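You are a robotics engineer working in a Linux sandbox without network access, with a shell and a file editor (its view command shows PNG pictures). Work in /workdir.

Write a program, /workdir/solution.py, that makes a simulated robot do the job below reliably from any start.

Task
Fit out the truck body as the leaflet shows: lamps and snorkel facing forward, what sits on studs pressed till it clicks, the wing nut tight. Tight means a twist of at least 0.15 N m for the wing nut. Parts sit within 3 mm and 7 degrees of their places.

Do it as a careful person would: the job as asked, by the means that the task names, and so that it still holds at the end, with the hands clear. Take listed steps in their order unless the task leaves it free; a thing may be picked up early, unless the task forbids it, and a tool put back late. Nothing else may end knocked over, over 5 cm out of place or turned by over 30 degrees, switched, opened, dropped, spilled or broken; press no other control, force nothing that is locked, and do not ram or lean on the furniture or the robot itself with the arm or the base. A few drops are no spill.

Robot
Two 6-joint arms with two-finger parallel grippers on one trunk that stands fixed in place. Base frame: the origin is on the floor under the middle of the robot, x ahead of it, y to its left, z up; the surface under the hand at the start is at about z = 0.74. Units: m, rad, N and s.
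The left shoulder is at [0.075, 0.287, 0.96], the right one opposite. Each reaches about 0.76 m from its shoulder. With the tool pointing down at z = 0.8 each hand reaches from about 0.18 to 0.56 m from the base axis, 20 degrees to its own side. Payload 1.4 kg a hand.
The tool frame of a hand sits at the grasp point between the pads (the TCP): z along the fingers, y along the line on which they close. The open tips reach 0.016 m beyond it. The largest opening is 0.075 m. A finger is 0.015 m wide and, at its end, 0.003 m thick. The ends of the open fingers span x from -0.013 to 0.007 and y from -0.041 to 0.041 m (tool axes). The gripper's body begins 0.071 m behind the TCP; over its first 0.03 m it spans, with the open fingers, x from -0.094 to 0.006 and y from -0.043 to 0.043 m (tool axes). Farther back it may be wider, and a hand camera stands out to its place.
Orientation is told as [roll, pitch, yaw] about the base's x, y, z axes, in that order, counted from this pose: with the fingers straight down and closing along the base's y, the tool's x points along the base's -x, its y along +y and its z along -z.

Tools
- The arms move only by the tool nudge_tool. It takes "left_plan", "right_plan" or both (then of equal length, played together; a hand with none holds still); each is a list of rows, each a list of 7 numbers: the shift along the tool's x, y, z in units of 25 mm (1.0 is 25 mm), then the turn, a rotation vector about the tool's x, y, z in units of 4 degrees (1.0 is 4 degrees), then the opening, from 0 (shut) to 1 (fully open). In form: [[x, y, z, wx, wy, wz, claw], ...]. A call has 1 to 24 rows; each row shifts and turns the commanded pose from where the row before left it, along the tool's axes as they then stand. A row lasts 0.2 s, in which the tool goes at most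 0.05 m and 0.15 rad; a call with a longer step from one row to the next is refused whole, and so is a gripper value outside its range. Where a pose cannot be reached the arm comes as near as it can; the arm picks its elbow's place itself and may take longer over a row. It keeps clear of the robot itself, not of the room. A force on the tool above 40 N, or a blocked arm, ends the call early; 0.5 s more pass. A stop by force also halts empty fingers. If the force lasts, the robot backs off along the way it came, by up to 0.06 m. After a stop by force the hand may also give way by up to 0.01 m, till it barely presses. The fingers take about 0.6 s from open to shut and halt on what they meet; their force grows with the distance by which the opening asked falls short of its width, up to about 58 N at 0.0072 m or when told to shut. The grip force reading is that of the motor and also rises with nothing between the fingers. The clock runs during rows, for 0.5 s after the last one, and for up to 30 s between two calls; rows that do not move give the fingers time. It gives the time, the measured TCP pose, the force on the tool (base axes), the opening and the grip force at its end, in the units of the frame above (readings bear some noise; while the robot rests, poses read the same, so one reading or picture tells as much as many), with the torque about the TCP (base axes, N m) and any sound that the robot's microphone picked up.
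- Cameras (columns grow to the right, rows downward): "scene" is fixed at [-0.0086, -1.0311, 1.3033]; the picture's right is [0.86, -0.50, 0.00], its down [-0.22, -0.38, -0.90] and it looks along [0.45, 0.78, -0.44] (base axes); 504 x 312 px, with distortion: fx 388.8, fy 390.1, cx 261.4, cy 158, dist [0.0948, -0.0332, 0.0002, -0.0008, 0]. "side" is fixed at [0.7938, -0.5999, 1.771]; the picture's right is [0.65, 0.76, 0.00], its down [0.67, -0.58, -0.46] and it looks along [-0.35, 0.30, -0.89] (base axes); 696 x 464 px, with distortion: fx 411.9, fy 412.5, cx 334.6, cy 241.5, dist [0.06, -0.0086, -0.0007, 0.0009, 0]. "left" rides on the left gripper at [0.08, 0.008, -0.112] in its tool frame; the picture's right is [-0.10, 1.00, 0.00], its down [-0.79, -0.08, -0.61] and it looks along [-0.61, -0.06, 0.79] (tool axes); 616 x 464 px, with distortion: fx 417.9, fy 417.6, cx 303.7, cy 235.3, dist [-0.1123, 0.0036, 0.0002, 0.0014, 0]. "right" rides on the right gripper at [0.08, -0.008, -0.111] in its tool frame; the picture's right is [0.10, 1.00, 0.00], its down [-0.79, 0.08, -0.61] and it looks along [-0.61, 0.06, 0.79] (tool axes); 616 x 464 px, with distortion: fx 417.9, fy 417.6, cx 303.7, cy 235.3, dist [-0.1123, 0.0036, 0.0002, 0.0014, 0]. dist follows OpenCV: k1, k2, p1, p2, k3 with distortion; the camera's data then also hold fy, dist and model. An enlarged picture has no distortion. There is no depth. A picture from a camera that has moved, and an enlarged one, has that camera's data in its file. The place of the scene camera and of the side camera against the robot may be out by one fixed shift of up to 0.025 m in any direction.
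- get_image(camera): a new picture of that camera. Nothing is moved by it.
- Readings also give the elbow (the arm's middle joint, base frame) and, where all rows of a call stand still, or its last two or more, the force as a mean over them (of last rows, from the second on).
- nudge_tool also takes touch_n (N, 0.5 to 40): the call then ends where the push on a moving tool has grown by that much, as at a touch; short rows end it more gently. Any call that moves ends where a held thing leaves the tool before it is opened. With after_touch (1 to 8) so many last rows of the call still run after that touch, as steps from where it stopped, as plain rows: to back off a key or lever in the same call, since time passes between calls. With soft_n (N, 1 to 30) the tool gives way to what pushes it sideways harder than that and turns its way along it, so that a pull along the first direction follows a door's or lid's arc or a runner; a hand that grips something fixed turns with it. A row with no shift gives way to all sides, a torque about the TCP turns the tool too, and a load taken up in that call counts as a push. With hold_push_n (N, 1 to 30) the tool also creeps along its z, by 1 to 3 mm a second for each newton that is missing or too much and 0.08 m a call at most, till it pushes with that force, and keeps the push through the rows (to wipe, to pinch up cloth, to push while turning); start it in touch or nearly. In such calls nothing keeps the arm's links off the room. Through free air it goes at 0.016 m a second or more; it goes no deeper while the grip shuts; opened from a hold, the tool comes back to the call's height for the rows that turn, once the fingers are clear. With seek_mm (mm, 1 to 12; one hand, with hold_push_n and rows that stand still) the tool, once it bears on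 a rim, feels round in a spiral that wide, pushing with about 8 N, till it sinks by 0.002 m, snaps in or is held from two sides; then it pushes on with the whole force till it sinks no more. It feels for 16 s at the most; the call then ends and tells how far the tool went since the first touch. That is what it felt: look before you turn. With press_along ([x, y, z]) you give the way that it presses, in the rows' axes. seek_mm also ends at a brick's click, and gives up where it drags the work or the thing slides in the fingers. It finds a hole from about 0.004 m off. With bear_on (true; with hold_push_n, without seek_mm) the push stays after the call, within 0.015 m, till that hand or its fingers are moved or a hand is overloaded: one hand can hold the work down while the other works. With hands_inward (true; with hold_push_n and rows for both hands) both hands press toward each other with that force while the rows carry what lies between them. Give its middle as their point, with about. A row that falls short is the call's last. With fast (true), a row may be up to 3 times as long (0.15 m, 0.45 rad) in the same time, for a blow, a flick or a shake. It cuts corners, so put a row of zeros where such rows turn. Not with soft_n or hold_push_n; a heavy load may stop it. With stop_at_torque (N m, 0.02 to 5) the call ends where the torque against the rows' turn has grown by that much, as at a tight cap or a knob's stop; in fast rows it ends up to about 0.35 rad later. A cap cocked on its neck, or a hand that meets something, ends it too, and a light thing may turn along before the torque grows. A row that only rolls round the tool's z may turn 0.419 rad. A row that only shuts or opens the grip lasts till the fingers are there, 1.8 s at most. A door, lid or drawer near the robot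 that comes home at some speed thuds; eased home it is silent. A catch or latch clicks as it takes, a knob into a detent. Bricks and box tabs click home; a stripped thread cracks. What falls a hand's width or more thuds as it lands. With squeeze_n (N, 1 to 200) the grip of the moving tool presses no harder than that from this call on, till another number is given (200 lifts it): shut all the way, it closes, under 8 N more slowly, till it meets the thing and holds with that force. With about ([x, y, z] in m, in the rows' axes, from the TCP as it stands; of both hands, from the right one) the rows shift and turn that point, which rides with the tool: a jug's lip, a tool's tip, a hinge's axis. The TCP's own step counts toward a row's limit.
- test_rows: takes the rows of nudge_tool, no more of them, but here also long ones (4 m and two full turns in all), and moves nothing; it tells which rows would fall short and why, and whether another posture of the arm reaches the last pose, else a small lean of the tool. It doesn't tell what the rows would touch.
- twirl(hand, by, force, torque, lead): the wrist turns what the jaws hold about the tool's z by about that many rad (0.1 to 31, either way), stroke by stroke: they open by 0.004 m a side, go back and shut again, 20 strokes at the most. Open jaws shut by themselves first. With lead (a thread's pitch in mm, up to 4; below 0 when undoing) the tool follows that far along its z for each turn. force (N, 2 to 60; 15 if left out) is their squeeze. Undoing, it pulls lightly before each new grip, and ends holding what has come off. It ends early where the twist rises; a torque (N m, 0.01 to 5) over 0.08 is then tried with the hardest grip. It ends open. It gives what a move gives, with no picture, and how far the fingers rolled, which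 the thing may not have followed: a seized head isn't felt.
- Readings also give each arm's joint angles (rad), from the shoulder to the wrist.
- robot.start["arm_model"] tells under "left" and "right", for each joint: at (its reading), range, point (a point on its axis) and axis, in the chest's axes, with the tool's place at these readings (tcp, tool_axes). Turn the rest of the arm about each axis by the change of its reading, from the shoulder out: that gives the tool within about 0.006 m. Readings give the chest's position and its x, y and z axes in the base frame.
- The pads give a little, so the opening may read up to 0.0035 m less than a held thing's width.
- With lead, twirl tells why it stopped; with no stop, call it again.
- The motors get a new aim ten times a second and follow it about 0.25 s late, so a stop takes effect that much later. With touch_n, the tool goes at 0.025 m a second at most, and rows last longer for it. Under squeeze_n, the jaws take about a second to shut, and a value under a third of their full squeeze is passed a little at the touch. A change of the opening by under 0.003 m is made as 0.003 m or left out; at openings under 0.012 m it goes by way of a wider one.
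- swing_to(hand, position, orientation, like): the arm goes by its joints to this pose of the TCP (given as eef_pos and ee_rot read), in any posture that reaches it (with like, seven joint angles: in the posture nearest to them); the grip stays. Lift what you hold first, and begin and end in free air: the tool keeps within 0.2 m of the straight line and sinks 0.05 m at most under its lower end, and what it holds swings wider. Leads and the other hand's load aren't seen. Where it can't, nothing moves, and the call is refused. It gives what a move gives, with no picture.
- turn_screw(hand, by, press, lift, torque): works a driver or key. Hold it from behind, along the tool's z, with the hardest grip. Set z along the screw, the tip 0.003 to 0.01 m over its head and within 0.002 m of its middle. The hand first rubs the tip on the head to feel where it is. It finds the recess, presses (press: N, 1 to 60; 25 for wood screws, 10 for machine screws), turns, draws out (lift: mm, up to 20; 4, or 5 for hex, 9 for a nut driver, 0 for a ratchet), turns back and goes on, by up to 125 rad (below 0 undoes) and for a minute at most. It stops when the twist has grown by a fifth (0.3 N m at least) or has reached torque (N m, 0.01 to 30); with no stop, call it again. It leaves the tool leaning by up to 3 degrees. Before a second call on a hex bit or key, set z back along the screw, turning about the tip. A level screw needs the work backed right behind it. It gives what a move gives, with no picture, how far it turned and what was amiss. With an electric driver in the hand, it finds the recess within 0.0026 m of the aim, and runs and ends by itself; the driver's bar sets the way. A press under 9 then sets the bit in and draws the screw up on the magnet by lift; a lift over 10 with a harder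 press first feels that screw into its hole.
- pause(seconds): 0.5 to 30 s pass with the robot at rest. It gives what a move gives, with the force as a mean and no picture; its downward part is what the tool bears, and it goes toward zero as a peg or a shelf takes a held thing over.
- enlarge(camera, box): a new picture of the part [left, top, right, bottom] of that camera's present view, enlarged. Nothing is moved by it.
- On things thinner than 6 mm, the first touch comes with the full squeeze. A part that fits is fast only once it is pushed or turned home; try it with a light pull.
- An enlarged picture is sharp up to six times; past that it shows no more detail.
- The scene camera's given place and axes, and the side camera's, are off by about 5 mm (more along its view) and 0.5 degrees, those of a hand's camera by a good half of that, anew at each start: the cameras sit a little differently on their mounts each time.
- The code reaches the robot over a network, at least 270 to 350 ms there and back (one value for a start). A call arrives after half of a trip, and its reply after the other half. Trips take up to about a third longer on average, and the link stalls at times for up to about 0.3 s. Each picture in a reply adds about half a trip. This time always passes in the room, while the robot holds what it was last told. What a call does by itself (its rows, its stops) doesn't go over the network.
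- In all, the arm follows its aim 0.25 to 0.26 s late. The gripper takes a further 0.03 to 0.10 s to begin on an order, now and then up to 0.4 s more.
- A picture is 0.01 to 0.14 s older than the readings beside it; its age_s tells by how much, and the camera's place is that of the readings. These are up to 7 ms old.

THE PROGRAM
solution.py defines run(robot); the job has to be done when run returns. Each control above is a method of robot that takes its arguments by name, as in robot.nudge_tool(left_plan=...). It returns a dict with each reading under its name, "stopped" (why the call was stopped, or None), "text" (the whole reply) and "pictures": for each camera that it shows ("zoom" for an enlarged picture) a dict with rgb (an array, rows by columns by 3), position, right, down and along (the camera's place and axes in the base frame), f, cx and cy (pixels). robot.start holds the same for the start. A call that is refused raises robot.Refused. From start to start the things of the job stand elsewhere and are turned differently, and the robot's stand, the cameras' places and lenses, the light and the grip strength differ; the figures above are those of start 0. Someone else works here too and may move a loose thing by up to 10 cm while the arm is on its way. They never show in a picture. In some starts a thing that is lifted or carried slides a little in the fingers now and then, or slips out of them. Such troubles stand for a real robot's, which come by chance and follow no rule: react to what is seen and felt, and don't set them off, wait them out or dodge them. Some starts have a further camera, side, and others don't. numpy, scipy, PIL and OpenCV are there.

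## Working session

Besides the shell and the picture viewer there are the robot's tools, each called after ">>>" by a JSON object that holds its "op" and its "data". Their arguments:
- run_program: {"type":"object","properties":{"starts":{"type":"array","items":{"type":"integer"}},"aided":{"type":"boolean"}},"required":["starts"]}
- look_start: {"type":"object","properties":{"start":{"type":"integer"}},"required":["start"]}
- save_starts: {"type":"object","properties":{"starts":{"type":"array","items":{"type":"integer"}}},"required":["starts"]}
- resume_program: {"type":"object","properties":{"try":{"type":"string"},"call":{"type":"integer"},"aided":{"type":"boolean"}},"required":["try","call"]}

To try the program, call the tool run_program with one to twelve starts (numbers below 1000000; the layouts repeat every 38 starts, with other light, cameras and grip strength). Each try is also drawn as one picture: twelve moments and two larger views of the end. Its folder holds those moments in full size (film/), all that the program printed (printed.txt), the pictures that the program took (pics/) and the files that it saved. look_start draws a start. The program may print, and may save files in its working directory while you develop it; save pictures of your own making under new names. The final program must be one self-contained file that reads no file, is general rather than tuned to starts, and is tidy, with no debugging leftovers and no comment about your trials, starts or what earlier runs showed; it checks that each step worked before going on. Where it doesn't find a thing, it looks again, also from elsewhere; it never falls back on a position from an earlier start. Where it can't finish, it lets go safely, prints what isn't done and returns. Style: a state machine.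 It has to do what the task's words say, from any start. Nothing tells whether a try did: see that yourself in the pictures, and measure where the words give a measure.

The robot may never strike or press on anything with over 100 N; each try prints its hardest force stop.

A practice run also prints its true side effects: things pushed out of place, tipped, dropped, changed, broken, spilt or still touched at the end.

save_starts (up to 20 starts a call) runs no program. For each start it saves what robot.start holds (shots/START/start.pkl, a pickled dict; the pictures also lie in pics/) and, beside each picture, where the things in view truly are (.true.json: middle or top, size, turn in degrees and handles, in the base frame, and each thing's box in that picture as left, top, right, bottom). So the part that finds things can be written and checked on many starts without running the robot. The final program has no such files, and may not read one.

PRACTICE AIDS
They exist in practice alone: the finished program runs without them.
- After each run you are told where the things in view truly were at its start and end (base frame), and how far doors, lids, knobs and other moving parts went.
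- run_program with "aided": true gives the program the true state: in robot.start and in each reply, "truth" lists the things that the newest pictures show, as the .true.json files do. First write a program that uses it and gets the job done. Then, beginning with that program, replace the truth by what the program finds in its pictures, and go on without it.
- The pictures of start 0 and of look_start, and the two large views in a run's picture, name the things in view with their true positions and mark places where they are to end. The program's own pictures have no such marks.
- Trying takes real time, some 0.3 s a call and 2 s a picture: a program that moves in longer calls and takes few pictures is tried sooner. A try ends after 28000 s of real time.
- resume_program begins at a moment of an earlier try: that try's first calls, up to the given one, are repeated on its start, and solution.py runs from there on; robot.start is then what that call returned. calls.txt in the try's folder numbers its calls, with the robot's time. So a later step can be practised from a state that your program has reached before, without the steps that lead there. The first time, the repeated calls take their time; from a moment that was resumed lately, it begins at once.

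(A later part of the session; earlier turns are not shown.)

```bash
cd /workdir; cat src/f_world.py
```

```text
# ---------------------------------------------------------------- what is where: one Kalman filter over arms, cameras and things

def jaw(side, width):
    return [((corners + width / 2 / MM * Y) * (1, side, 1), paint, edges) for corners, paint, edges in finger()]


PALM, FINGERS = Shape(palm()), [Shape(jaw(side, 0)) for side in SIDES]


def spread_of(position, angle):
    """A covariance from standard deviations in mm and degrees."""
    return np.diag(np.r_[np.broadcast_to(position, 3) * MM, np.broadcast_to(angle, 3) * DEG] ** 2)


def spread_about(place, point, position, angle):
    """The same for turns about a point and along the world's axes, told in the axes of a pose."""
    change = adjoint(inv(place) @ shift(point))
    return change @ spread_of(position, angle) @ change.T


def resting(solid, rotation, spot, height=TABLE_Z):
    """The pose in which a solid lies on a level top with its middle over a spot."""
    bottom = (rotation[..., 2, :] @ solid.corners.T).min(-1, keepdims=True)
    return poses(rotation, np.concatenate([spot[..., :2] - (rotation @ solid.middle)[..., :2], height - bottom], -1))


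def settled(kind, place, height=TABLE_Z):
    """The nearest pose in which a thing can lie."""
    options = [(rest, place @ twin) for rest in kind.lies for twin in kind.twins]
    rest, turned = max(options, key=lambda option: option[0][2] @ option[1][2, :3])
    turn = turned[:3, :3] @ rest.T
    rotation = rot_z(np.arctan2(turn[1, 0] - turn[0, 1], turn[0, 0] + turn[1, 1])) @ rest @ turned[:3, :3].T @ place[:3, :3]
    return resting(kind.solid, rotation, carry(place, kind.solid.middle), height)


def lying_spread(solid, place, position, yaw, tilt=0.3):
    return spread_about(place, carry(place, solid.middle), (position, position, 0.2), (tilt, tilt, yaw))


class Frame:
    """An uncertain pose that rides on a parent: an arm, another frame, or the world (None)."""

    def __init__(self, world, parent, local, spread):
        self.parent, self.local, self.slots = parent, local, world.claim(self, spread)

    def correct(self, step):
        self.local = self.local @ pose_of(step)

    @property
    def pose(self):
        return self.local if self.parent is None else self.parent.pose @ self.local

    def slopes(self, size):
        slopes = np.zeros((6, size)) if self.parent is None else adjoint(inv(self.local)) @ self.parent.slopes(size)
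        slopes[:, self.slots] += np.eye(6)
        return slopes


class Thing(Frame):
    def __init__(self, world, name, local):
        super().__init__(world, None, local, spread_of(100, 30))
        self.name, self.kind, self.solid = name, KINDS[name], KINDS[name].solid
        self.home, self.faith = local, 0  # how much speaks for its facing the way it is thought to
        world.things.append(self)

    @property
    def middle(self):
        return carry(self.pose, self.solid.middle)

    @property
    def bottom(self):
        return carry(self.pose, self.solid.corners)[:, 2].min()

    @property
    def foot(self):
        return self.kind.feet(self.pose).mean(0)

    def misfit(self, seat):
        """How far the worst of its pegs is beside and above its place at a pose, and by what angle it leans."""
        misses = self.kind.feet(self.pose) - self.kind.feet(seat)
        return norm(misses[:, :2], axis=1).max(), misses[:, 2].max(), np.arccos(np.clip(self.pose[2, 2], -1, 1))

    def rides_on(self, frame):
        return self is frame or self.parent is frame or (isinstance(self.parent, Thing) and self.parent.rides_on(frame))


class Camera(Frame):
    def __init__(self, world, name, picture, arm):
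        self.name, self.gain, self.lens = name, None, {key: picture[key] for key in ('f', 'cx', 'cy')}
        self.size = np.array(np.shape(picture['rgb'])[1::-1])
        self.given = camera_pose(picture) if arm is None else inv(arm.read) @ camera_pose(picture)
        super().__init__(world, arm, self.given, spread_of(16, 0.6) if arm is None else spread_of(2.5, 0.3))

    def view(self, picture):
        view = View(picture, self.gain)
        view.camera, self.gain = self, view.gain
        view.offset = inv(self.given if self.parent is None else self.parent.read @ self.given) @ camera_pose(picture)
        return view

    def pixels(self, points):
        return points[..., :2] / np.maximum(points[..., 2:], 1e-3) * self.lens['f'] + (self.lens['cx'], self.lens['cy'])


class Arm:
    """An arm's readings, and how its tool truly lies off them: by joint offsets, play, a tilt, a shift and a wandering rest."""
    DOUBTS = np.r_[0.012, 0.012, 0.02, 0.03, 0.03, 0.03, [0.0015] * 6, [0.004] * 3, [0.018] * 3, [0.0013] * 3, [0.004] * 3]

    def __init__(self, world, hand, reply):
        self.hand, self.errors, self.slots = hand, np.zeros(len(self.DOUBTS)), world.claim(self, np.diag(self.DOUBTS ** 2))
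        self.q, self.play = read_posture(reply, hand), np.zeros(6)
        self.aim, self.learnt, self.opening, self.adrift = self.q, np.zeros((2, 6)), OPEN, True
        self.held, self.hold = None, 0.0
        self.note(reply)

    def note(self, reply):
        """Takes in the readings and tells how far the joints went."""
        self.read, self.width = read_pose(reply, self.hand), reply[self.hand + '_width']
        self.force = np.array(reply.get(self.hand + '_mean force', reply[self.hand + '_ft_force']))
        self.moment = np.array(reply[self.hand + '_moment'])
        before, self.q = self.q, read_posture(reply, self.hand)
        self.play = (self.play + (self.q - before) / 0.002).clip(-1, 1)
        return norm(self.q - before)

    @property
    def emptied(self):
        return self.width < 0.3 * self.hold

    def leads(self, q, ways):
        """How far each joint's aim must lead to move it one way (1, -1) against its friction, or to leave it at ease (0)."""
        reach = UPPER_ARM * np.sin(q[1]) + FOREARM * np.sin(q[1] + q[2] - BEND)
        friction = np.array([0.006, max(0.074 * reach - 0.006, 0.006), 0.013, 0.017, 0.017, 0.012])
        return ways * friction + ((1 + ways) * self.learnt[0] + (1 - ways) * self.learnt[1]) / 2

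    def aims(self, postures):
        """Aims that lead the joints through closely spaced postures, and the ways in which they last move."""
        at, ways, aims = self.q, np.zeros(6), []
        for q in postures:
            at, ways = q, np.where(np.abs(q - at) > 1e-5, np.sign(q - at), ways)
            aims.append(q + self.leads(q, ways))
        return aims, ways

    def learn(self, wanted, ways):
        self.learnt += 0.35 * np.array([ways > 0, ways < 0]) * (wanted - self.q).clip(-0.015, 0.015)
        self.learnt = 0.97 * self.learnt.clip(-0.04, 0.04)

    def correct(self, step):
        self.errors = self.errors + step

    def effects(self, q):
        """The tool's pose as read, and the shift and turn (world axes) that each error gives it."""
        points, axes, tool = chain(self.hand, q)
        joints = np.concatenate([np.cross(axes, tool[..., None, :3, 3] - points), axes], -1)
        plain = np.broadcast_to(np.eye(6), joints.shape)
        return tool, np.concatenate([joints, joints * self.play[:, None], plain, plain], -2)

    def tool(self, q):
        tool, effects = self.effects(q)
        return displaced(tool, self.errors @ effects)

    def posture(self, tool):
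        """The readings at which the tool truly has this pose, and their distance from the joints' limits."""
        q, margin = backward(self.hand, tool)
        for _ in range(3):
            q, margin = backward(self.hand, displaced(tool, -self.errors @ self.effects(q)[1]))
        return q, margin

    @property
    def pose(self):
        return self.tool(self.q)

    def slopes(self, size):
        slopes = np.zeros((6, size))
        slopes[:, self.slots] = adjoint(pose(self.pose[:3, :3].T)) @ self.effects(self.q)[1].T
        return slopes

    def balls(self):
        return np.vstack([placed(self.pose, hand_balls(self.width)), link_balls(self.hand, self.q)])


def displaced(tools, steps):
    spins = Rotation.from_rotvec(steps[..., 3:].reshape(-1, 3)).as_matrix().reshape(steps.shape[:-1] + (3, 3))
    return poses(spins @ tools[..., :3, :3], tools[..., :3, 3] + steps[..., :3])


class World:
    def __init__(self, start):
        self.spread, self.owners, self.things, self.lost = np.zeros((0, 0)), [], [], []
        self.arms = {hand: Arm(self, hand, start) for hand in HANDS}
        self.cameras = {name: Camera(self, name, picture, self.arms.get(name)) for name, picture in start['pictures'].items()}
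        self.grid, self.span = None, np.zeros((2, 2))

    def claim(self, owner, spread):
        first = len(self.spread)
        self.spread = block_diag(self.spread, spread)
        self.owners.append(owner)
        return slice(first, len(self.spread))

    def note(self, reply):
        for arm in self.arms.values():
            kept, rest = np.exp(-arm.note(reply) / 0.6), slice(arm.slots.stop - 6, arm.slots.stop)
            arm.errors[-6:] *= kept
            self.spread[rest] *= kept
            self.spread[:, rest] *= kept
            self.spread[rest, rest] += (1 - kept ** 2) * np.diag(arm.DOUBTS[-6:] ** 2)

    def doubt(self, frame, spread):
        self.spread[frame.slots, frame.slots] += spread

    def put(self, frame, parent, local, spread):
        """Forgets what was known of a frame and places it anew."""
        frame.parent, frame.local = parent, local
        self.spread[frame.slots], self.spread[:, frame.slots] = 0, 0
        self.doubt(frame, spread)

    def relabel(self, thing, twin):
        """Turns a thing's axes to others in which it is the same."""
        change, thing.local = adjoint(inv(twin)), thing.local @ twin
        self.spread[thing.slots] = change @ self.spread[thing.slots]
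        self.spread[:, thing.slots] = self.spread[:, thing.slots] @ change.T

    def lay(self, thing, camera, height=TABLE_Z, blur=2.5):
        """Takes a thing to have come to rest, within some mm of the line on which a camera now has it."""
        place = settled(thing.kind, thing.pose, height)
        self.put(thing, None, place, lying_spread(thing.solid, place, 100, 30, thing.kind.wobble))
        sight = np.r_[unit(thing.middle - camera.pose[:3, 3]) @ place[:3, :3], 0, 0, 0]
        spread = spread_about(place, thing.middle, blur, (90, 90, 3)) + 0.01 * np.outer(sight, sight)
        self.fuse(camera, thing, inv(camera.pose) @ place, inv(spread))

    def lose(self, thing):
        """Leaves a thing, and what rides on it, out of account till it is found again."""
        self.hand_over(thing, None)
        self.lost += [one for one in self.things if one.rides_on(thing)]
        self.things = [one for one in self.things if one not in self.lost]

    def admit(self, name, place):
        """A thing that has been found, for the first time or again."""
        known = [thing for thing in self.lost if thing.name == name and thing.parent is None]
        if not known:
            return Thing(self, name, place)
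        known[0].local = place
        self.things += [one for one in self.lost if one.rides_on(known[0])]
        self.lost = [one for one in self.lost if one not in self.things]
        return known[0]

    def between(self, base, frame):
        """The pose of a frame in another, and its slopes with all that is uncertain."""
        size = len(self.spread)
        if base is None:
            return frame.pose, frame.slopes(size)
        place = inv(base.pose) @ frame.pose
        return place, frame.slopes(size) - adjoint(inv(place)) @ base.slopes(size)

    def spread_between(self, base, frame):
        slopes = self.between(base, frame)[1]
        return slopes @ self.spread @ slopes.T

    def hand_over(self, frame, parent):
        """Lets a frame ride on another parent from now on."""
        frame.local, slopes = self.between(parent, frame)
        frame.parent = parent
        self.spread[frame.slots] = slopes @ self.spread
        self.spread[:, frame.slots] = self.spread @ slopes.T

    def fuse(self, base, frame, measured, information, pull=np.zeros(6)):
        """Takes in a measurement of a frame's pose in another."""
        total = np.zeros(len(self.spread))
        for _ in range(3):
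            place, slopes = self.between(base, frame)
            shared = self.spread @ slopes.T
            gain = shared @ inv(np.eye(6) + information @ slopes @ shared)
            step = gain @ (information @ (slopes @ total - step_of(inv(measured) @ place)) + pull) - total
            total += step
            for owner in self.owners:
                owner.correct(step[owner.slots])
        self.spread -= gain @ information @ shared.T
        self.spread = (self.spread + self.spread.T) / 2

    def obstacles(self, *left_out):
        things = self.things + [thing for thing in self.lost if thing.name == 'truck' or thing.parent is not None]
        solids = [(thing.solid, thing.pose) for thing in things if not any(thing.rides_on(frame) for frame in left_out)]
        return solids + [STAND]

    def named(self, name):
        return [thing for thing in self.things if thing.name == name]

    def table(self):
        """The table's axes, and the corners of a part of it that is sure: where its grid showed or things stood, and to both sides of the leaflet."""
        axes = self.grid.pose if self.grid else np.eye(4)
        feet = [carry(inv(axes) @ thing.home, thing.solid.corners[(thing.solid.corners @ thing.home[2, :3]).argsort()[:8]]) for thing in self.things]
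        sides = [carry(inv(axes), leaflet.middle) + 0.56 * side * Y for leaflet in self.named('leaflet') for side in SIDES]
        sure = np.vstack([np.vstack(feet + sides)[:, :2], self.span])
        return axes, sure.min(0), sure.max(0)

    def inland(self, points):
        """How far within that part some points are."""
        axes, low, high = self.table()
        flat = carry(inv(axes), points)[..., :2]
        return np.minimum(flat - low, high - flat).min(-1)

    # -------- pictures

    def scene(self, eye):
        """The things, then each hand's palm and two fingers, then the robot's stand, as a camera at this pose has them."""
        scene = [(thing.solid, thing.pose) for thing in self.things]
        for arm in self.arms.values():
            tool = arm.pose
            scene += [(PALM, tool)] + [(shape, tool @ shift(side * Y * arm.width / 2)) for shape, side in zip(FINGERS, SIDES)]
        return [(shape, inv(eye) @ place) for shape, place in scene] + [(KINDS['stand'].solid, inv(eye))]

    def expose(self, view):
        """Evens out the camera's exposure by the paints that the view should show."""
        eye = view.camera.pose @ view.offset
        pixels = view.size * (np.indices((24, 24)).reshape(2, -1).T + 0.5) / 24
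        rays = view.rays(pixels)
        _, which, _, paint, _ = cast(self.scene(eye), rays)
        spots = on_plane(inv(eye) @ shift(TABLE_Z * Z), rays)[:, :2]
        known = np.where(which < 0, (np.abs(spots - (0.5, -0.1)) < (0.25, 0.55)).all(1), which < len(self.things))
        weights = known / PAINT_SPREADS[paint, 0] ** 2 * np.where(PAINT_TONES[paint, 0] > 5, 1, 0.2)
        if known.sum() > 40:
            ratios = (np.exp(PAINT_TONES[paint, 0]) - 42) / (view.colours(pixels).sum(1) + 3)
            order = ratios.argsort()
            view.brighten(np.clip(ratios[order[np.searchsorted(weights[order].cumsum(), 0.4 * weights.sum())]], 0.5, 1.5))
            view.factor = ratios[order[np.searchsorted(weights[order].cumsum(), 0.4 * weights.sum())]]  # dev

    def accept(self, view, frame, match, floor, offset=np.eye(4)):
        """Fuses a match in a view, allowing for the faults of the model."""
        soften, change = inv(np.eye(6) + match.information @ floor), adjoint(inv(offset))
        self.fuse(view.camera, frame, view.offset @ match.place @ inv(offset),
                  change.T @ soften @ match.information @ change, change.T @ soften @ match.pull)

    def see_grid(self, view):
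        eye, floor = view.camera.pose @ view.offset, spread_of(0.2, 0.03)
        if self.grid is None:
            match = GridMatch(view, inv(eye) @ shift((0.45, 0, TABLE_Z)), spread_of((300, 300, 15), (4, 4, 30)), self.scene(eye))
            if match.quality < 0.5 or match.length < 100:
                return False
            found = eye @ match.place
            self.grid = Frame(self, None, pose(rot_z(vector_of(found[:3, :3])[2]), (*found[:2, 3], TABLE_Z)), spread_of((100, 100, 0), (0, 0, 20)))
        else:
            spread = self.spread_between(view.camera, self.grid) + spread_of(0.5, 0.1)
            match = GridMatch(view, inv(eye) @ self.grid.pose, spread, self.scene(eye))
            log('   grid', view.camera.name, match.quality, match.length, getattr(match, 'surprise', 0))  # dev
            if match.quality < 0.5 or match.length < 80 or match.surprise > 35:
                return False
            if max(spread[0, 0], spread[1, 1]) > (0.2 * PITCH) ** 2:  # one line may be taken for the next
                floor = spread_of((500, 500, 0.2), 0.03)
            else:
                self.span = np.sort(np.vstack([self.span, 0.98 * match.span]), 0)[[0, -1]]
        self.accept(view, self.grid, match, floor)
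        return True

    def see_fingers(self, view):
        """Sets a hand's camera right against the fingers that it shows, if they are wide open."""
        arm, floor = view.camera.parent, spread_of(0.3, 0.3)
        if arm.width < 0.04 or arm.held is not None:
            return
        jaws = Shape([piece for side in SIDES for piece in jaw(side, arm.width)])
        scene = [(shape, inv(view.camera.local @ view.offset)) for shape in (jaws, PALM)]
        spread = self.spread_between(view.camera, arm) + 4 * floor
        match = Match(view, scene, 0, spread, search(view, scene, 0, spread)[0])
        log('   finger', arm.hand, match.quality, match.length, match.surprise, (carry(view.camera.local @ view.offset @ match.place, 0.016 * Z) - 0.016 * Z) / MM)  # dev
        if match.quality > 0.55:
            self.accept(view, arm, match, floor)

    def see(self, view, thing, least=0.45):
        """Looks for a thing where it should be: True if it is there, False if not, None if it is out of sight."""
        scene, index = self.scene(view.camera.pose @ view.offset), self.things.index(thing)
        outline = Outline(view, scene, index, 150)
        if len(outline) < 12:
            return None
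        middle = outline.points.mean(0)
        flaw = 0.25 * MM / norm(outline.points.std(0))  # by this share the part of it that is in view may differ from its model
        sight = np.r_[middle - inv(scene[index][1])[:3, 3], 0, 0, 0]
        floor = spread_about(np.eye(4), middle, 0.15, np.hypot(0.05, flaw / DEG)) + flaw ** 2 * np.outer(sight, sight)
        spread = self.spread_between(view.camera, thing) + floor
        slopes = outline.slopes(view, scene[index][1])[1]
        wide = np.einsum('ni,ij,nj->n', slopes, spread, slopes).mean() > 2.5 ** 2
        guesses = [None] + ([search(view, scene, index, spread)[0]] if wide else [])
        match = max((Match(view, scene, index, spread, guess) for guess in guesses), key=lambda match: match.quality - 0.005 * match.surprise)
        log('   see', view.camera.name, thing.name, 'wide' * int(wide), match.quality, match.length / MM, match.surprise, step_of(inv(scene[index][1]) @ match.place) * UNITS)  # dev
        if match.length < min(1.2 * thing.solid.radius, 0.1):
            return None
        if match.quality < least or match.surprise > 30:
            return False
        self.accept(view, thing, match, floor)
        return True
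```

```bash
cd /workdir; cat src/g_motion.py; sed -n 252,300p src/j_hands.py
```

```text
# ---------------------------------------------------------------- moving the soft arms

LEVERS = np.array([0.45, 0.45, 0.4, 0.24, 0.17, 0.08])  # about how far each joint is from the fingertips
SCATTER = spread_of(0.55, 0.1)  # of what the tool makes of a command
SHY_BALLS = np.vstack([hand_balls(0.05)[:-len(PALM_BALLS):5] + (0, 0, 0, 0.008), PALM_BALLS[:-4] + (0, 0, 0, 0.022),
                       PALM_BALLS[-4:] + (0, 0, 0, 0.004)])
SUBSETS = np.array(list(itertools.product((0, 1), repeat=6)))[1:]


class Trouble(Exception):
    """A step did not go as planned."""


class Astray(Trouble):
    def __init__(self, thing):
        super().__init__(f'the {thing.name} is not where it was')
        self.thing = thing


def yardstick(tool, points, weights=np.eye(3), tilt=0.012):
    """Rows that turn a small step of the tool into the weighted lengths by which it misses at some points."""
    rotation = tool[:3, :3]
    rows = [weights @ np.c_[rotation, -skew(point - tool[:3, 3]) @ rotation] / np.sqrt(len(points)) for point in points]
    return np.vstack(rows + [np.c_[np.zeros((3, 3)), tilt * rotation]])


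def shyness(tools):
    """How much further than it insists the robot is from its own body, at some tool poses as read."""
    return clearance(placed(tools, SHY_BALLS), [STAND], 0)


def eased(rows):
    """Shares of a way that starts and ends gently, for a way that would take so many rows at an even pace."""
    count = 2 + int(1.3 * rows)
    return (1 - np.cos(np.pi * np.arange(1, count + 1) / count))[:, None] / 2


def wound(tool, point, angle):
    """A pose turned clockwise about the upright line through a point."""
    return poses(turns(2, -angle), point) @ shift(-point) @ tool


class Driver:
    """Carries out motions, keeping the world up to date."""

    def __init__(self, robot, world):
        self.robot, self.world, self.reply, self.clicks = robot, world, robot.start, 0
        self.random = np.random.default_rng(0)

    def call(self, control, **arguments):
        try:
            self.reply = getattr(self.robot, control)(**arguments)
        except self.robot.Refused as refusal:
            raise Trouble(f'{control} was refused: {refusal}')
        self.world.note(self.reply)
        self.clicks += sum(line.count('snap') + line.count('click') for line in self.reply['text'].splitlines() if line.startswith('heard'))
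        trace(self, control, arguments)  # dev
        return self.reply

    def picture(self, camera, around=None, radius=0.0):
        """A view from a camera, enlarged about a point if one is given; None if that point is not in its picture."""
        if around is None:
            view = camera.view(self.robot.get_image(camera=camera.name)['pictures'][camera.name])
        else:
            point = carry(inv(camera.pose), around)
            centre = camera.pixels(point)
            if point[2] < 0.03 or (centre < 0).any() or (centre > camera.size).any():
                return None
            half = camera.size / 2 * np.clip(2 * radius * camera.lens['f'] / point[2] / camera.size[1], 1 / 6, 1)
            centre = centre.clip(half, camera.size - half)
            box = [float(value) for value in (*(centre - half), *(centre + half))]
            view = camera.view(self.robot.enlarge(camera=camera.name, box=box)['pictures']['zoom'])
        self.world.expose(view)
        return view

    def anchor(self, arm):
        """Gives the arm a known aim again. Only in free air."""
        if arm.adrift:
            arm.aim, arm.adrift = arm.q + arm.leads(arm.q, 0), False
            tool = forward(arm.hand, arm.aim)
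            self.call('swing_to', hand=arm.hand, position=tool[:3, 3].tolist(), like=list(self.reply[arm.hand + '_joint angles']),
                      orientation=Rotation.from_matrix(tool[:3, :3] @ DOWN).as_euler('xyz').tolist())

    def play(self, arm, aims, **options):
        """Sends the joints' aims as rows, one for every 0.2 s. False if the arm was stopped on the way."""
        rows = []
        for aim in aims:
            whole = step_of(inv(forward(arm.hand, arm.aim)) @ forward(arm.hand, aim))
            between = forward(arm.hand, np.linspace(arm.aim, aim, 2 + int(max(norm(whole[:3]) / 0.04, norm(whole[3:]) / 0.12))))
            rows += [np.r_[step_of(inv(a) @ b) / np.repeat((0.025, 4 * DEG), 3), arm.opening / OPEN] for a, b in zip(between, between[1:])]
            arm.aim = aim
        for first in range(0, len(rows), 24):
            if self.call('nudge_tool', **{arm.hand + '_plan': np.array(rows[first:first + 24]).tolist()}, **options)['stopped']:
                arm.aim, arm.adrift = arm.q, True
                return False
        return True

    def bear(self, arm, aims):
        if not self.play(arm, aims):
            raise Trouble(f'the {arm.hand} arm was stopped')

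    def grip(self, arm, opening):
        if min(opening, OPEN) != arm.opening:
            arm.opening = min(opening, OPEN)
            self.play(arm, [arm.aim] * (2 + int(abs(opening - arm.width) / 0.025)))

    def move(self, arm, postures, free=True):
        """Goes through closely spaced postures, and ends with an aim at which the joints are at ease."""
        (aims, ways), end = arm.aims(postures), postures[-1]
        self.bear(arm, aims + [aims[-1], aims[-1], end + arm.leads(end, 0)])
        if free and gap(arm.read, forward(arm.hand, end))[0] > 0.012:
            log('  adrift', (end - arm.q) / MM)  # dev
            arm.adrift = True
        elif free:
            arm.learn(end, ways)

    def wind(self, arm, tool, point, angle, push=0.0, **options):
        """Winds the tool on from a pose about a point, pushing down there. False if it is stopped."""
        postures = arm.posture(wound(tool, point, angle * eased(abs(angle) / 0.15)[:, 0]))[0]
        points, axes, _ = chain(arm.hand, postures)
        aims = np.array(arm.aims(postures)[0]) - push * np.cross(axes, point - points)[..., 2] / STIFFNESS
        return self.play(arm, [*aims, aims[-1]], **options)

    def follow(self, arm, postures, pace=0.025):
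        """Goes through postures, halting at each."""
        path = [arm.q]
        for q in postures:
            step = q - path[-1]
            path += list(path[-1] + eased(np.abs(step * np.maximum(LEVERS, 0.2)).max() / pace) * step * (np.abs(step) > 0.002))
        self.move(arm, path[1:])

    def glide(self, arm, *tools, pace=0.012, free=True):
        """Takes the tool along straight lines through some poses."""
        path, at = [arm.q], arm.pose
        for tool in tools:
            step = np.r_[tool[:3, 3] - at[:3, 3], vector_of(tool[:3, :3] @ at[:3, :3].T)]
            postures, margins = arm.posture(displaced(at, eased(max(norm(step[:3]), 0.2 * norm(step[3:])) / pace) * step))
            if margins[-1] < -0.03 and free:
                raise Trouble(f'the {arm.hand} arm cannot reach that far')
            postures = postures[:max(1, (margins > (-0.03 if free else min(slack(arm.q), 0) - 0.01)).sum())]
            postures = postures.clip(LOWEST, highest(postures))
            path += list(np.where(np.abs(postures - path[-1]).max(0) > 0.002, postures, path[-1]))
            at = tool
        self.move(arm, path[1:], free)

    def trim(self, arm, goal, rows):
        """One small step toward a tool pose, by only those joints that are worth their scatter."""
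        wanted, steering = rows @ step_of(inv(arm.pose) @ goal), jacobian(arm.hand, arm.q)
        slopes = rows @ steering
        used, scatter = slopes * SUBSETS[:, None], np.linalg.solve(steering, np.sqrt(SCATTER))
        normal = np.swapaxes(used, 1, 2) @ used + np.diag((0.07 * norm(slopes, axis=0)) ** 2 + 1e-9)
        steps = np.linalg.solve(normal, (wanted @ used)[..., None])[..., 0]
        strays = 0.7 * ((used @ scatter) ** 2).sum((1, 2)) + 0.3 * ((used * norm(scatter, axis=1)) ** 2).sum((1, 2))
        step, before = steps[(((steps @ slopes.T - wanted) ** 2).sum(1) + 0.3 * strays).argmin()], arm.q
        self.move(arm, [arm.q + step])
        log('    trim', norm(wanted) / MM, (step / MM).round(), ((arm.q - before) / MM).round())  # dev

    def settle(self, arm, goal, rows, within, tries=8):
        """Trims till the tool is near enough to a pose by a yardstick, and tells how near it is."""
        for attempt in range(tries + 1):
            miss = norm(rows @ step_of(inv(arm.pose) @ goal))
            if miss < within * (1 + attempt / tries) or attempt == tries:
                log('  settled', attempt, miss / MM)  # dev
                if miss > within + 5 * MM:
                    arm.adrift = True
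                    raise Trouble(f'the {arm.hand} arm does not get where it should')
                return miss
            self.trim(arm, goal, rows)

    def offsets(self, arm, force, point, torque=np.zeros(3)):
        """How far the joints' aims must lead for the tool to put a force and a torque on something at a point."""
        tool = arm.pose
        wrench = np.r_[force @ tool[:3, :3], (torque + np.cross(point - tool[:3, 3], force)) @ tool[:3, :3]]
        return jacobian(arm.hand, arm.q).T @ wrench / STIFFNESS

    # -------- ways through free air

    def bulk(self, arm):
        """Balls in the tool's axes for the hand and for what it carries."""
        carried = [placed(inv(arm.pose) @ thing.pose, thing.solid.balls) for thing in self.world.things if thing.rides_on(arm)]
        return np.vstack([hand_balls(max(arm.width, arm.opening))] + carried)

    def other(self, arm):
        return next(one for one in self.world.arms.values() if one is not arm)

    def elbow_room(self, arm, postures, balls):
        """The clearance from the other arm in each of a stack of postures."""
        mine = np.concatenate([placed(arm.tool(postures), balls[::5]), link_balls(arm.hand, postures)], 1)
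        theirs = self.other(arm).balls()[::-2]
        apart = cdist(mine[..., :3].reshape(-1, 3), theirs[:, :3]) - theirs[:, 3]
        return (apart.min(1).reshape(mine.shape[:2]) - mine[..., 3]).min(1) - 0.03

    def room(self, arm, postures, balls, obstacles, others=True):
        """The clearance of the tool's balls and of the arm's links in each of a stack of postures."""
        least = np.min([clearance(placed(arm.tool(postures), balls), obstacles), clearance(link_balls(arm.hand, postures), obstacles[:-1]),
                        shyness(forward(arm.hand, postures)) + 0.012], 0)
        return np.minimum(least, self.elbow_room(arm, postures, balls)) if others else least

    def waypoints(self, arm, ends):
        """Postures over and behind two postures, between them, and high over the table."""
        tools, random = forward(arm.hand, ends), self.random
        escapes = np.vstack([shift(up * Z) @ tools @ shift(-back * Z) for up in (0, 0.025, 0.06, 0.11, 0.17) for back in (0, 0.03, 0.07) if up or back])
        tools = np.repeat(tools, 40, 0)
        inward = (SHOULDERS[arm.hand] - tools[:, :3, 3]) * (1, 1, 0)
        tools[:, :3, 3] += random.uniform(0.02, 0.28, (80, 1)) * Z + random.uniform(-0.15, 0.5, (80, 1)) * inward + random.normal(0, 0.02, (80, 3))
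        mixed = ends[0] + random.uniform(0, 1, (60, 1)) * (ends[1] - ends[0]) + random.normal((0, -0.35, -0.1, 0, 0, 0), 0.3, (60, 6))
        high = [(end[0], *bends, *(end[4:] + share * ((np.pi / 2, 0) - end[4:])))
                for end in ends for share in (0, 0.7) for bends in ((-0.2, 1.9, 1.1), (0.2, 1.4, 1.1), (-0.4, 1.9, 0.6))]
        postures = np.vstack([backward(arm.hand, np.vstack([escapes, tools]))[0], mixed, high]).clip(LOWEST + 0.04)
        return postures.clip(None, highest(postures) - 0.04)

    def perils(self, arm, postures, obstacles):
        """How bad a fall of the held thing would be in each of some postures: from high up, onto something, out of reach or off the table."""
        points = forward(arm.hand, postures.reshape(-1, 6))[:, :3, 3]
        below = clearance(np.c_[points[:, :2], np.tile((TABLE_Z + 0.06, 0), (len(points), 1))][:, None], obstacles, 0)
        perils = (points[:, 2] - TABLE_Z) / 0.1 + 2 * (below < 0.025) + np.clip((from_shoulders(points).min(1) - 0.48) / 0.03, 0, 5)
        return (perils + np.clip((0.06 - self.world.inland(points)) / 0.015, 0, 6)).reshape(postures.shape[:-1])

    def route(self, arm, goal, margin):
        """Postures that lead to a goal posture through free air, or None."""
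        def cramped(postures):
            needed = np.minimum(tight, 0.7 * tight) - 0.001 + 6 * margin * cdist(postures * LEVERS, ends * LEVERS)
            return self.room(arm, postures, balls, obstacles) < needed.min(1).clip(None, margin)
        balls, obstacles, ends = self.bulk(arm), self.world.obstacles(arm), np.array([arm.q, goal])
        tight, nodes = self.room(arm, ends, balls, obstacles), self.waypoints(arm, ends)
        nodes = np.vstack([ends, nodes[~cramped(nodes)]])
        spans = cdist(nodes * LEVERS, nodes * LEVERS)
        lengths, checked = spans + 0.06, set()
        if arm.held is not None:
            perils = self.perils(arm, 0.75 * nodes + 0.25 * nodes[:, None], obstacles)
            lengths = spans * (1 + perils + perils.T) / 5 + 0.06
        for _ in range(100):
            before = dijkstra(lengths, indices=0, return_predecessors=True)[1]
            if before[1] < 0:
                return None
            way = [1]
            while way[0]:
                way.insert(0, before[way[0]])
            fresh = [pair for pair in zip(way, way[1:]) if pair not in checked]
            if not fresh:
                return nodes[way[1:]]
            a, b = fresh[0]
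            checked.add((a, b))
            postures = np.linspace(nodes[a], nodes[b], 8 + int(spans[a, b] / 0.012))
            for away in cdist(postures[cramped(postures)][::10] * LEVERS, nodes * LEVERS):  # legs that pass close by may be blocked too
                lengths += 0.1 * np.exp(-((away + away[:, None]) ** 2 - spans ** 2) / 0.25 ** 2) * np.outer(away > 0.04, away > 0.04)
                lengths[a, b] = lengths[b, a] = np.inf
        return None

    def parking(self, arm):
        return np.array([np.sign(SHOULDERS[arm.hand][1]) * 0.9, -0.2, 1.6, 1.2, np.pi / 2, 0])

    def park(self, arm):
        if norm(arm.q - self.parking(arm)) > 0.2:
            self.travel(arm, self.parking(arm))

    def travel(self, arm, goal):
        """Takes an arm to a posture, with the other one out of its way, the slower the narrower the way is."""
        other = self.other(arm)
        way = self.route(arm, goal, 0.022) if self.elbow_room(arm, goal[None], self.bulk(arm))[0] > 0.035 else None
        if way is None and norm(other.q - self.parking(other)) > 0.2:
            with contextlib.suppress(Trouble):
                self.thread(other, self.parking(other))
        self.thread(arm, goal, way)
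        if arm.adrift:
            self.thread(arm, goal)

    def thread(self, arm, goal, way=None):
        for margin, pace in ((0.022, 0.03 if arm.held is None else 0.022), (0.011, 0.015), (0.005, 0.01)):
            way = self.route(arm, goal, margin) if way is None else way
            if way is not None:
                self.anchor(arm)
                return self.follow(arm, way, pace)
        raise Trouble(f'no free way for the {arm.hand} arm')
        most, clicks = np.interp(LONGEST_LEAD, leads, forces), self.driver.clicks
        for forces in ((0.25, 0.5, 0.7, 0.85, 1, 1), (1.1, 1.2, 1.35, 1.35)):
            going = self.driver.play(arm, [rest + min(share * PRESS, most) * each for share in forces])
            log('  press', min(forces[-1] * PRESS, most), 'F', arm.force, 'clicks', self.driver.clicks - clicks)  # dev
            if self.driver.clicks > clicks or not going or most <= PRESS:
                break
        self.driver.play(arm, np.linspace(arm.aim, rest, 5)[1:])
        self.ease(arm)
        return self.driver.clicks > clicks

    def sink(self, arm, base, seat):
        """Lowers a thing that has found its holder or post to the bottom."""
        thing = arm.held
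        for enough in (2, 3, 4, 5):
            height = (inv(base.pose @ seat) @ thing.pose)[2, 3]
            log('  sink', height / MM)  # dev
            if height < enough * MM:
                return True
            if height > 6 * MM:
                self.driver.glide(arm, shift(-(height - 3 * MM) * Z) @ arm.pose, pace=0.006, free=False)
            self.land(arm, thing.foot, min(height, 4 * MM))
        return False

    def enter(self, arm, base, seat, attempt):
        """Sets the held thing on its studs, or in its holder, once. False if it stayed on top or went beside them."""
        thing, entry = arm.held, arm.held.kind.entry * MM

        def height():
            return (thing.foot - thing.kind.feet(base.pose @ seat).mean(0))[2]
        self.hover(arm, base, seat, (0, 1, 2, 0, 3, -1)[attempt % 6] * MM)
        self.land(arm, thing.foot, height() - entry)
        log('  landed', step_of(inv(base.pose @ seat) @ thing.pose) * UNITS, 'F', arm.force)  # dev
        centre = thing.kind.feet(base.pose @ seat).mean(0)
        sunk = height() < entry - 3.2 * MM or self.feel(arm, centre, (2.5 + 0.3 * attempt) * MM) or height() < entry - 2.4 * MM
        return sunk and norm((thing.foot - centre)[:2]) < 5 * MM

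    def seated(self, arm, base, seat):
        """Whether the camera shows the held thing some way down on its studs."""
        self.world.doubt(arm.held, spread_of(1, 2))
        self.study(arm)
        beside, above, tilt = arm.held.misfit(base.pose @ seat)
        log('  seated?', beside / MM, above / MM, tilt / DEG)  # dev
        return beside < 4 * MM and above < (arm.held.kind.entry - 2.2) * MM and tilt < 8 * DEG

    def withdraw(self, arm, base, seat):
        rise = (arm.held.kind.entry + 7) * MM - (inv(base.pose @ seat) @ arm.held.pose)[2, 3]
        self.ease(arm)
        self.driver.glide(arm, shift(max(rise, 5 * MM) * Z) @ arm.pose, free=False)
        self.world.doubt(arm.held, spread_of(0.3, 0.7))
```

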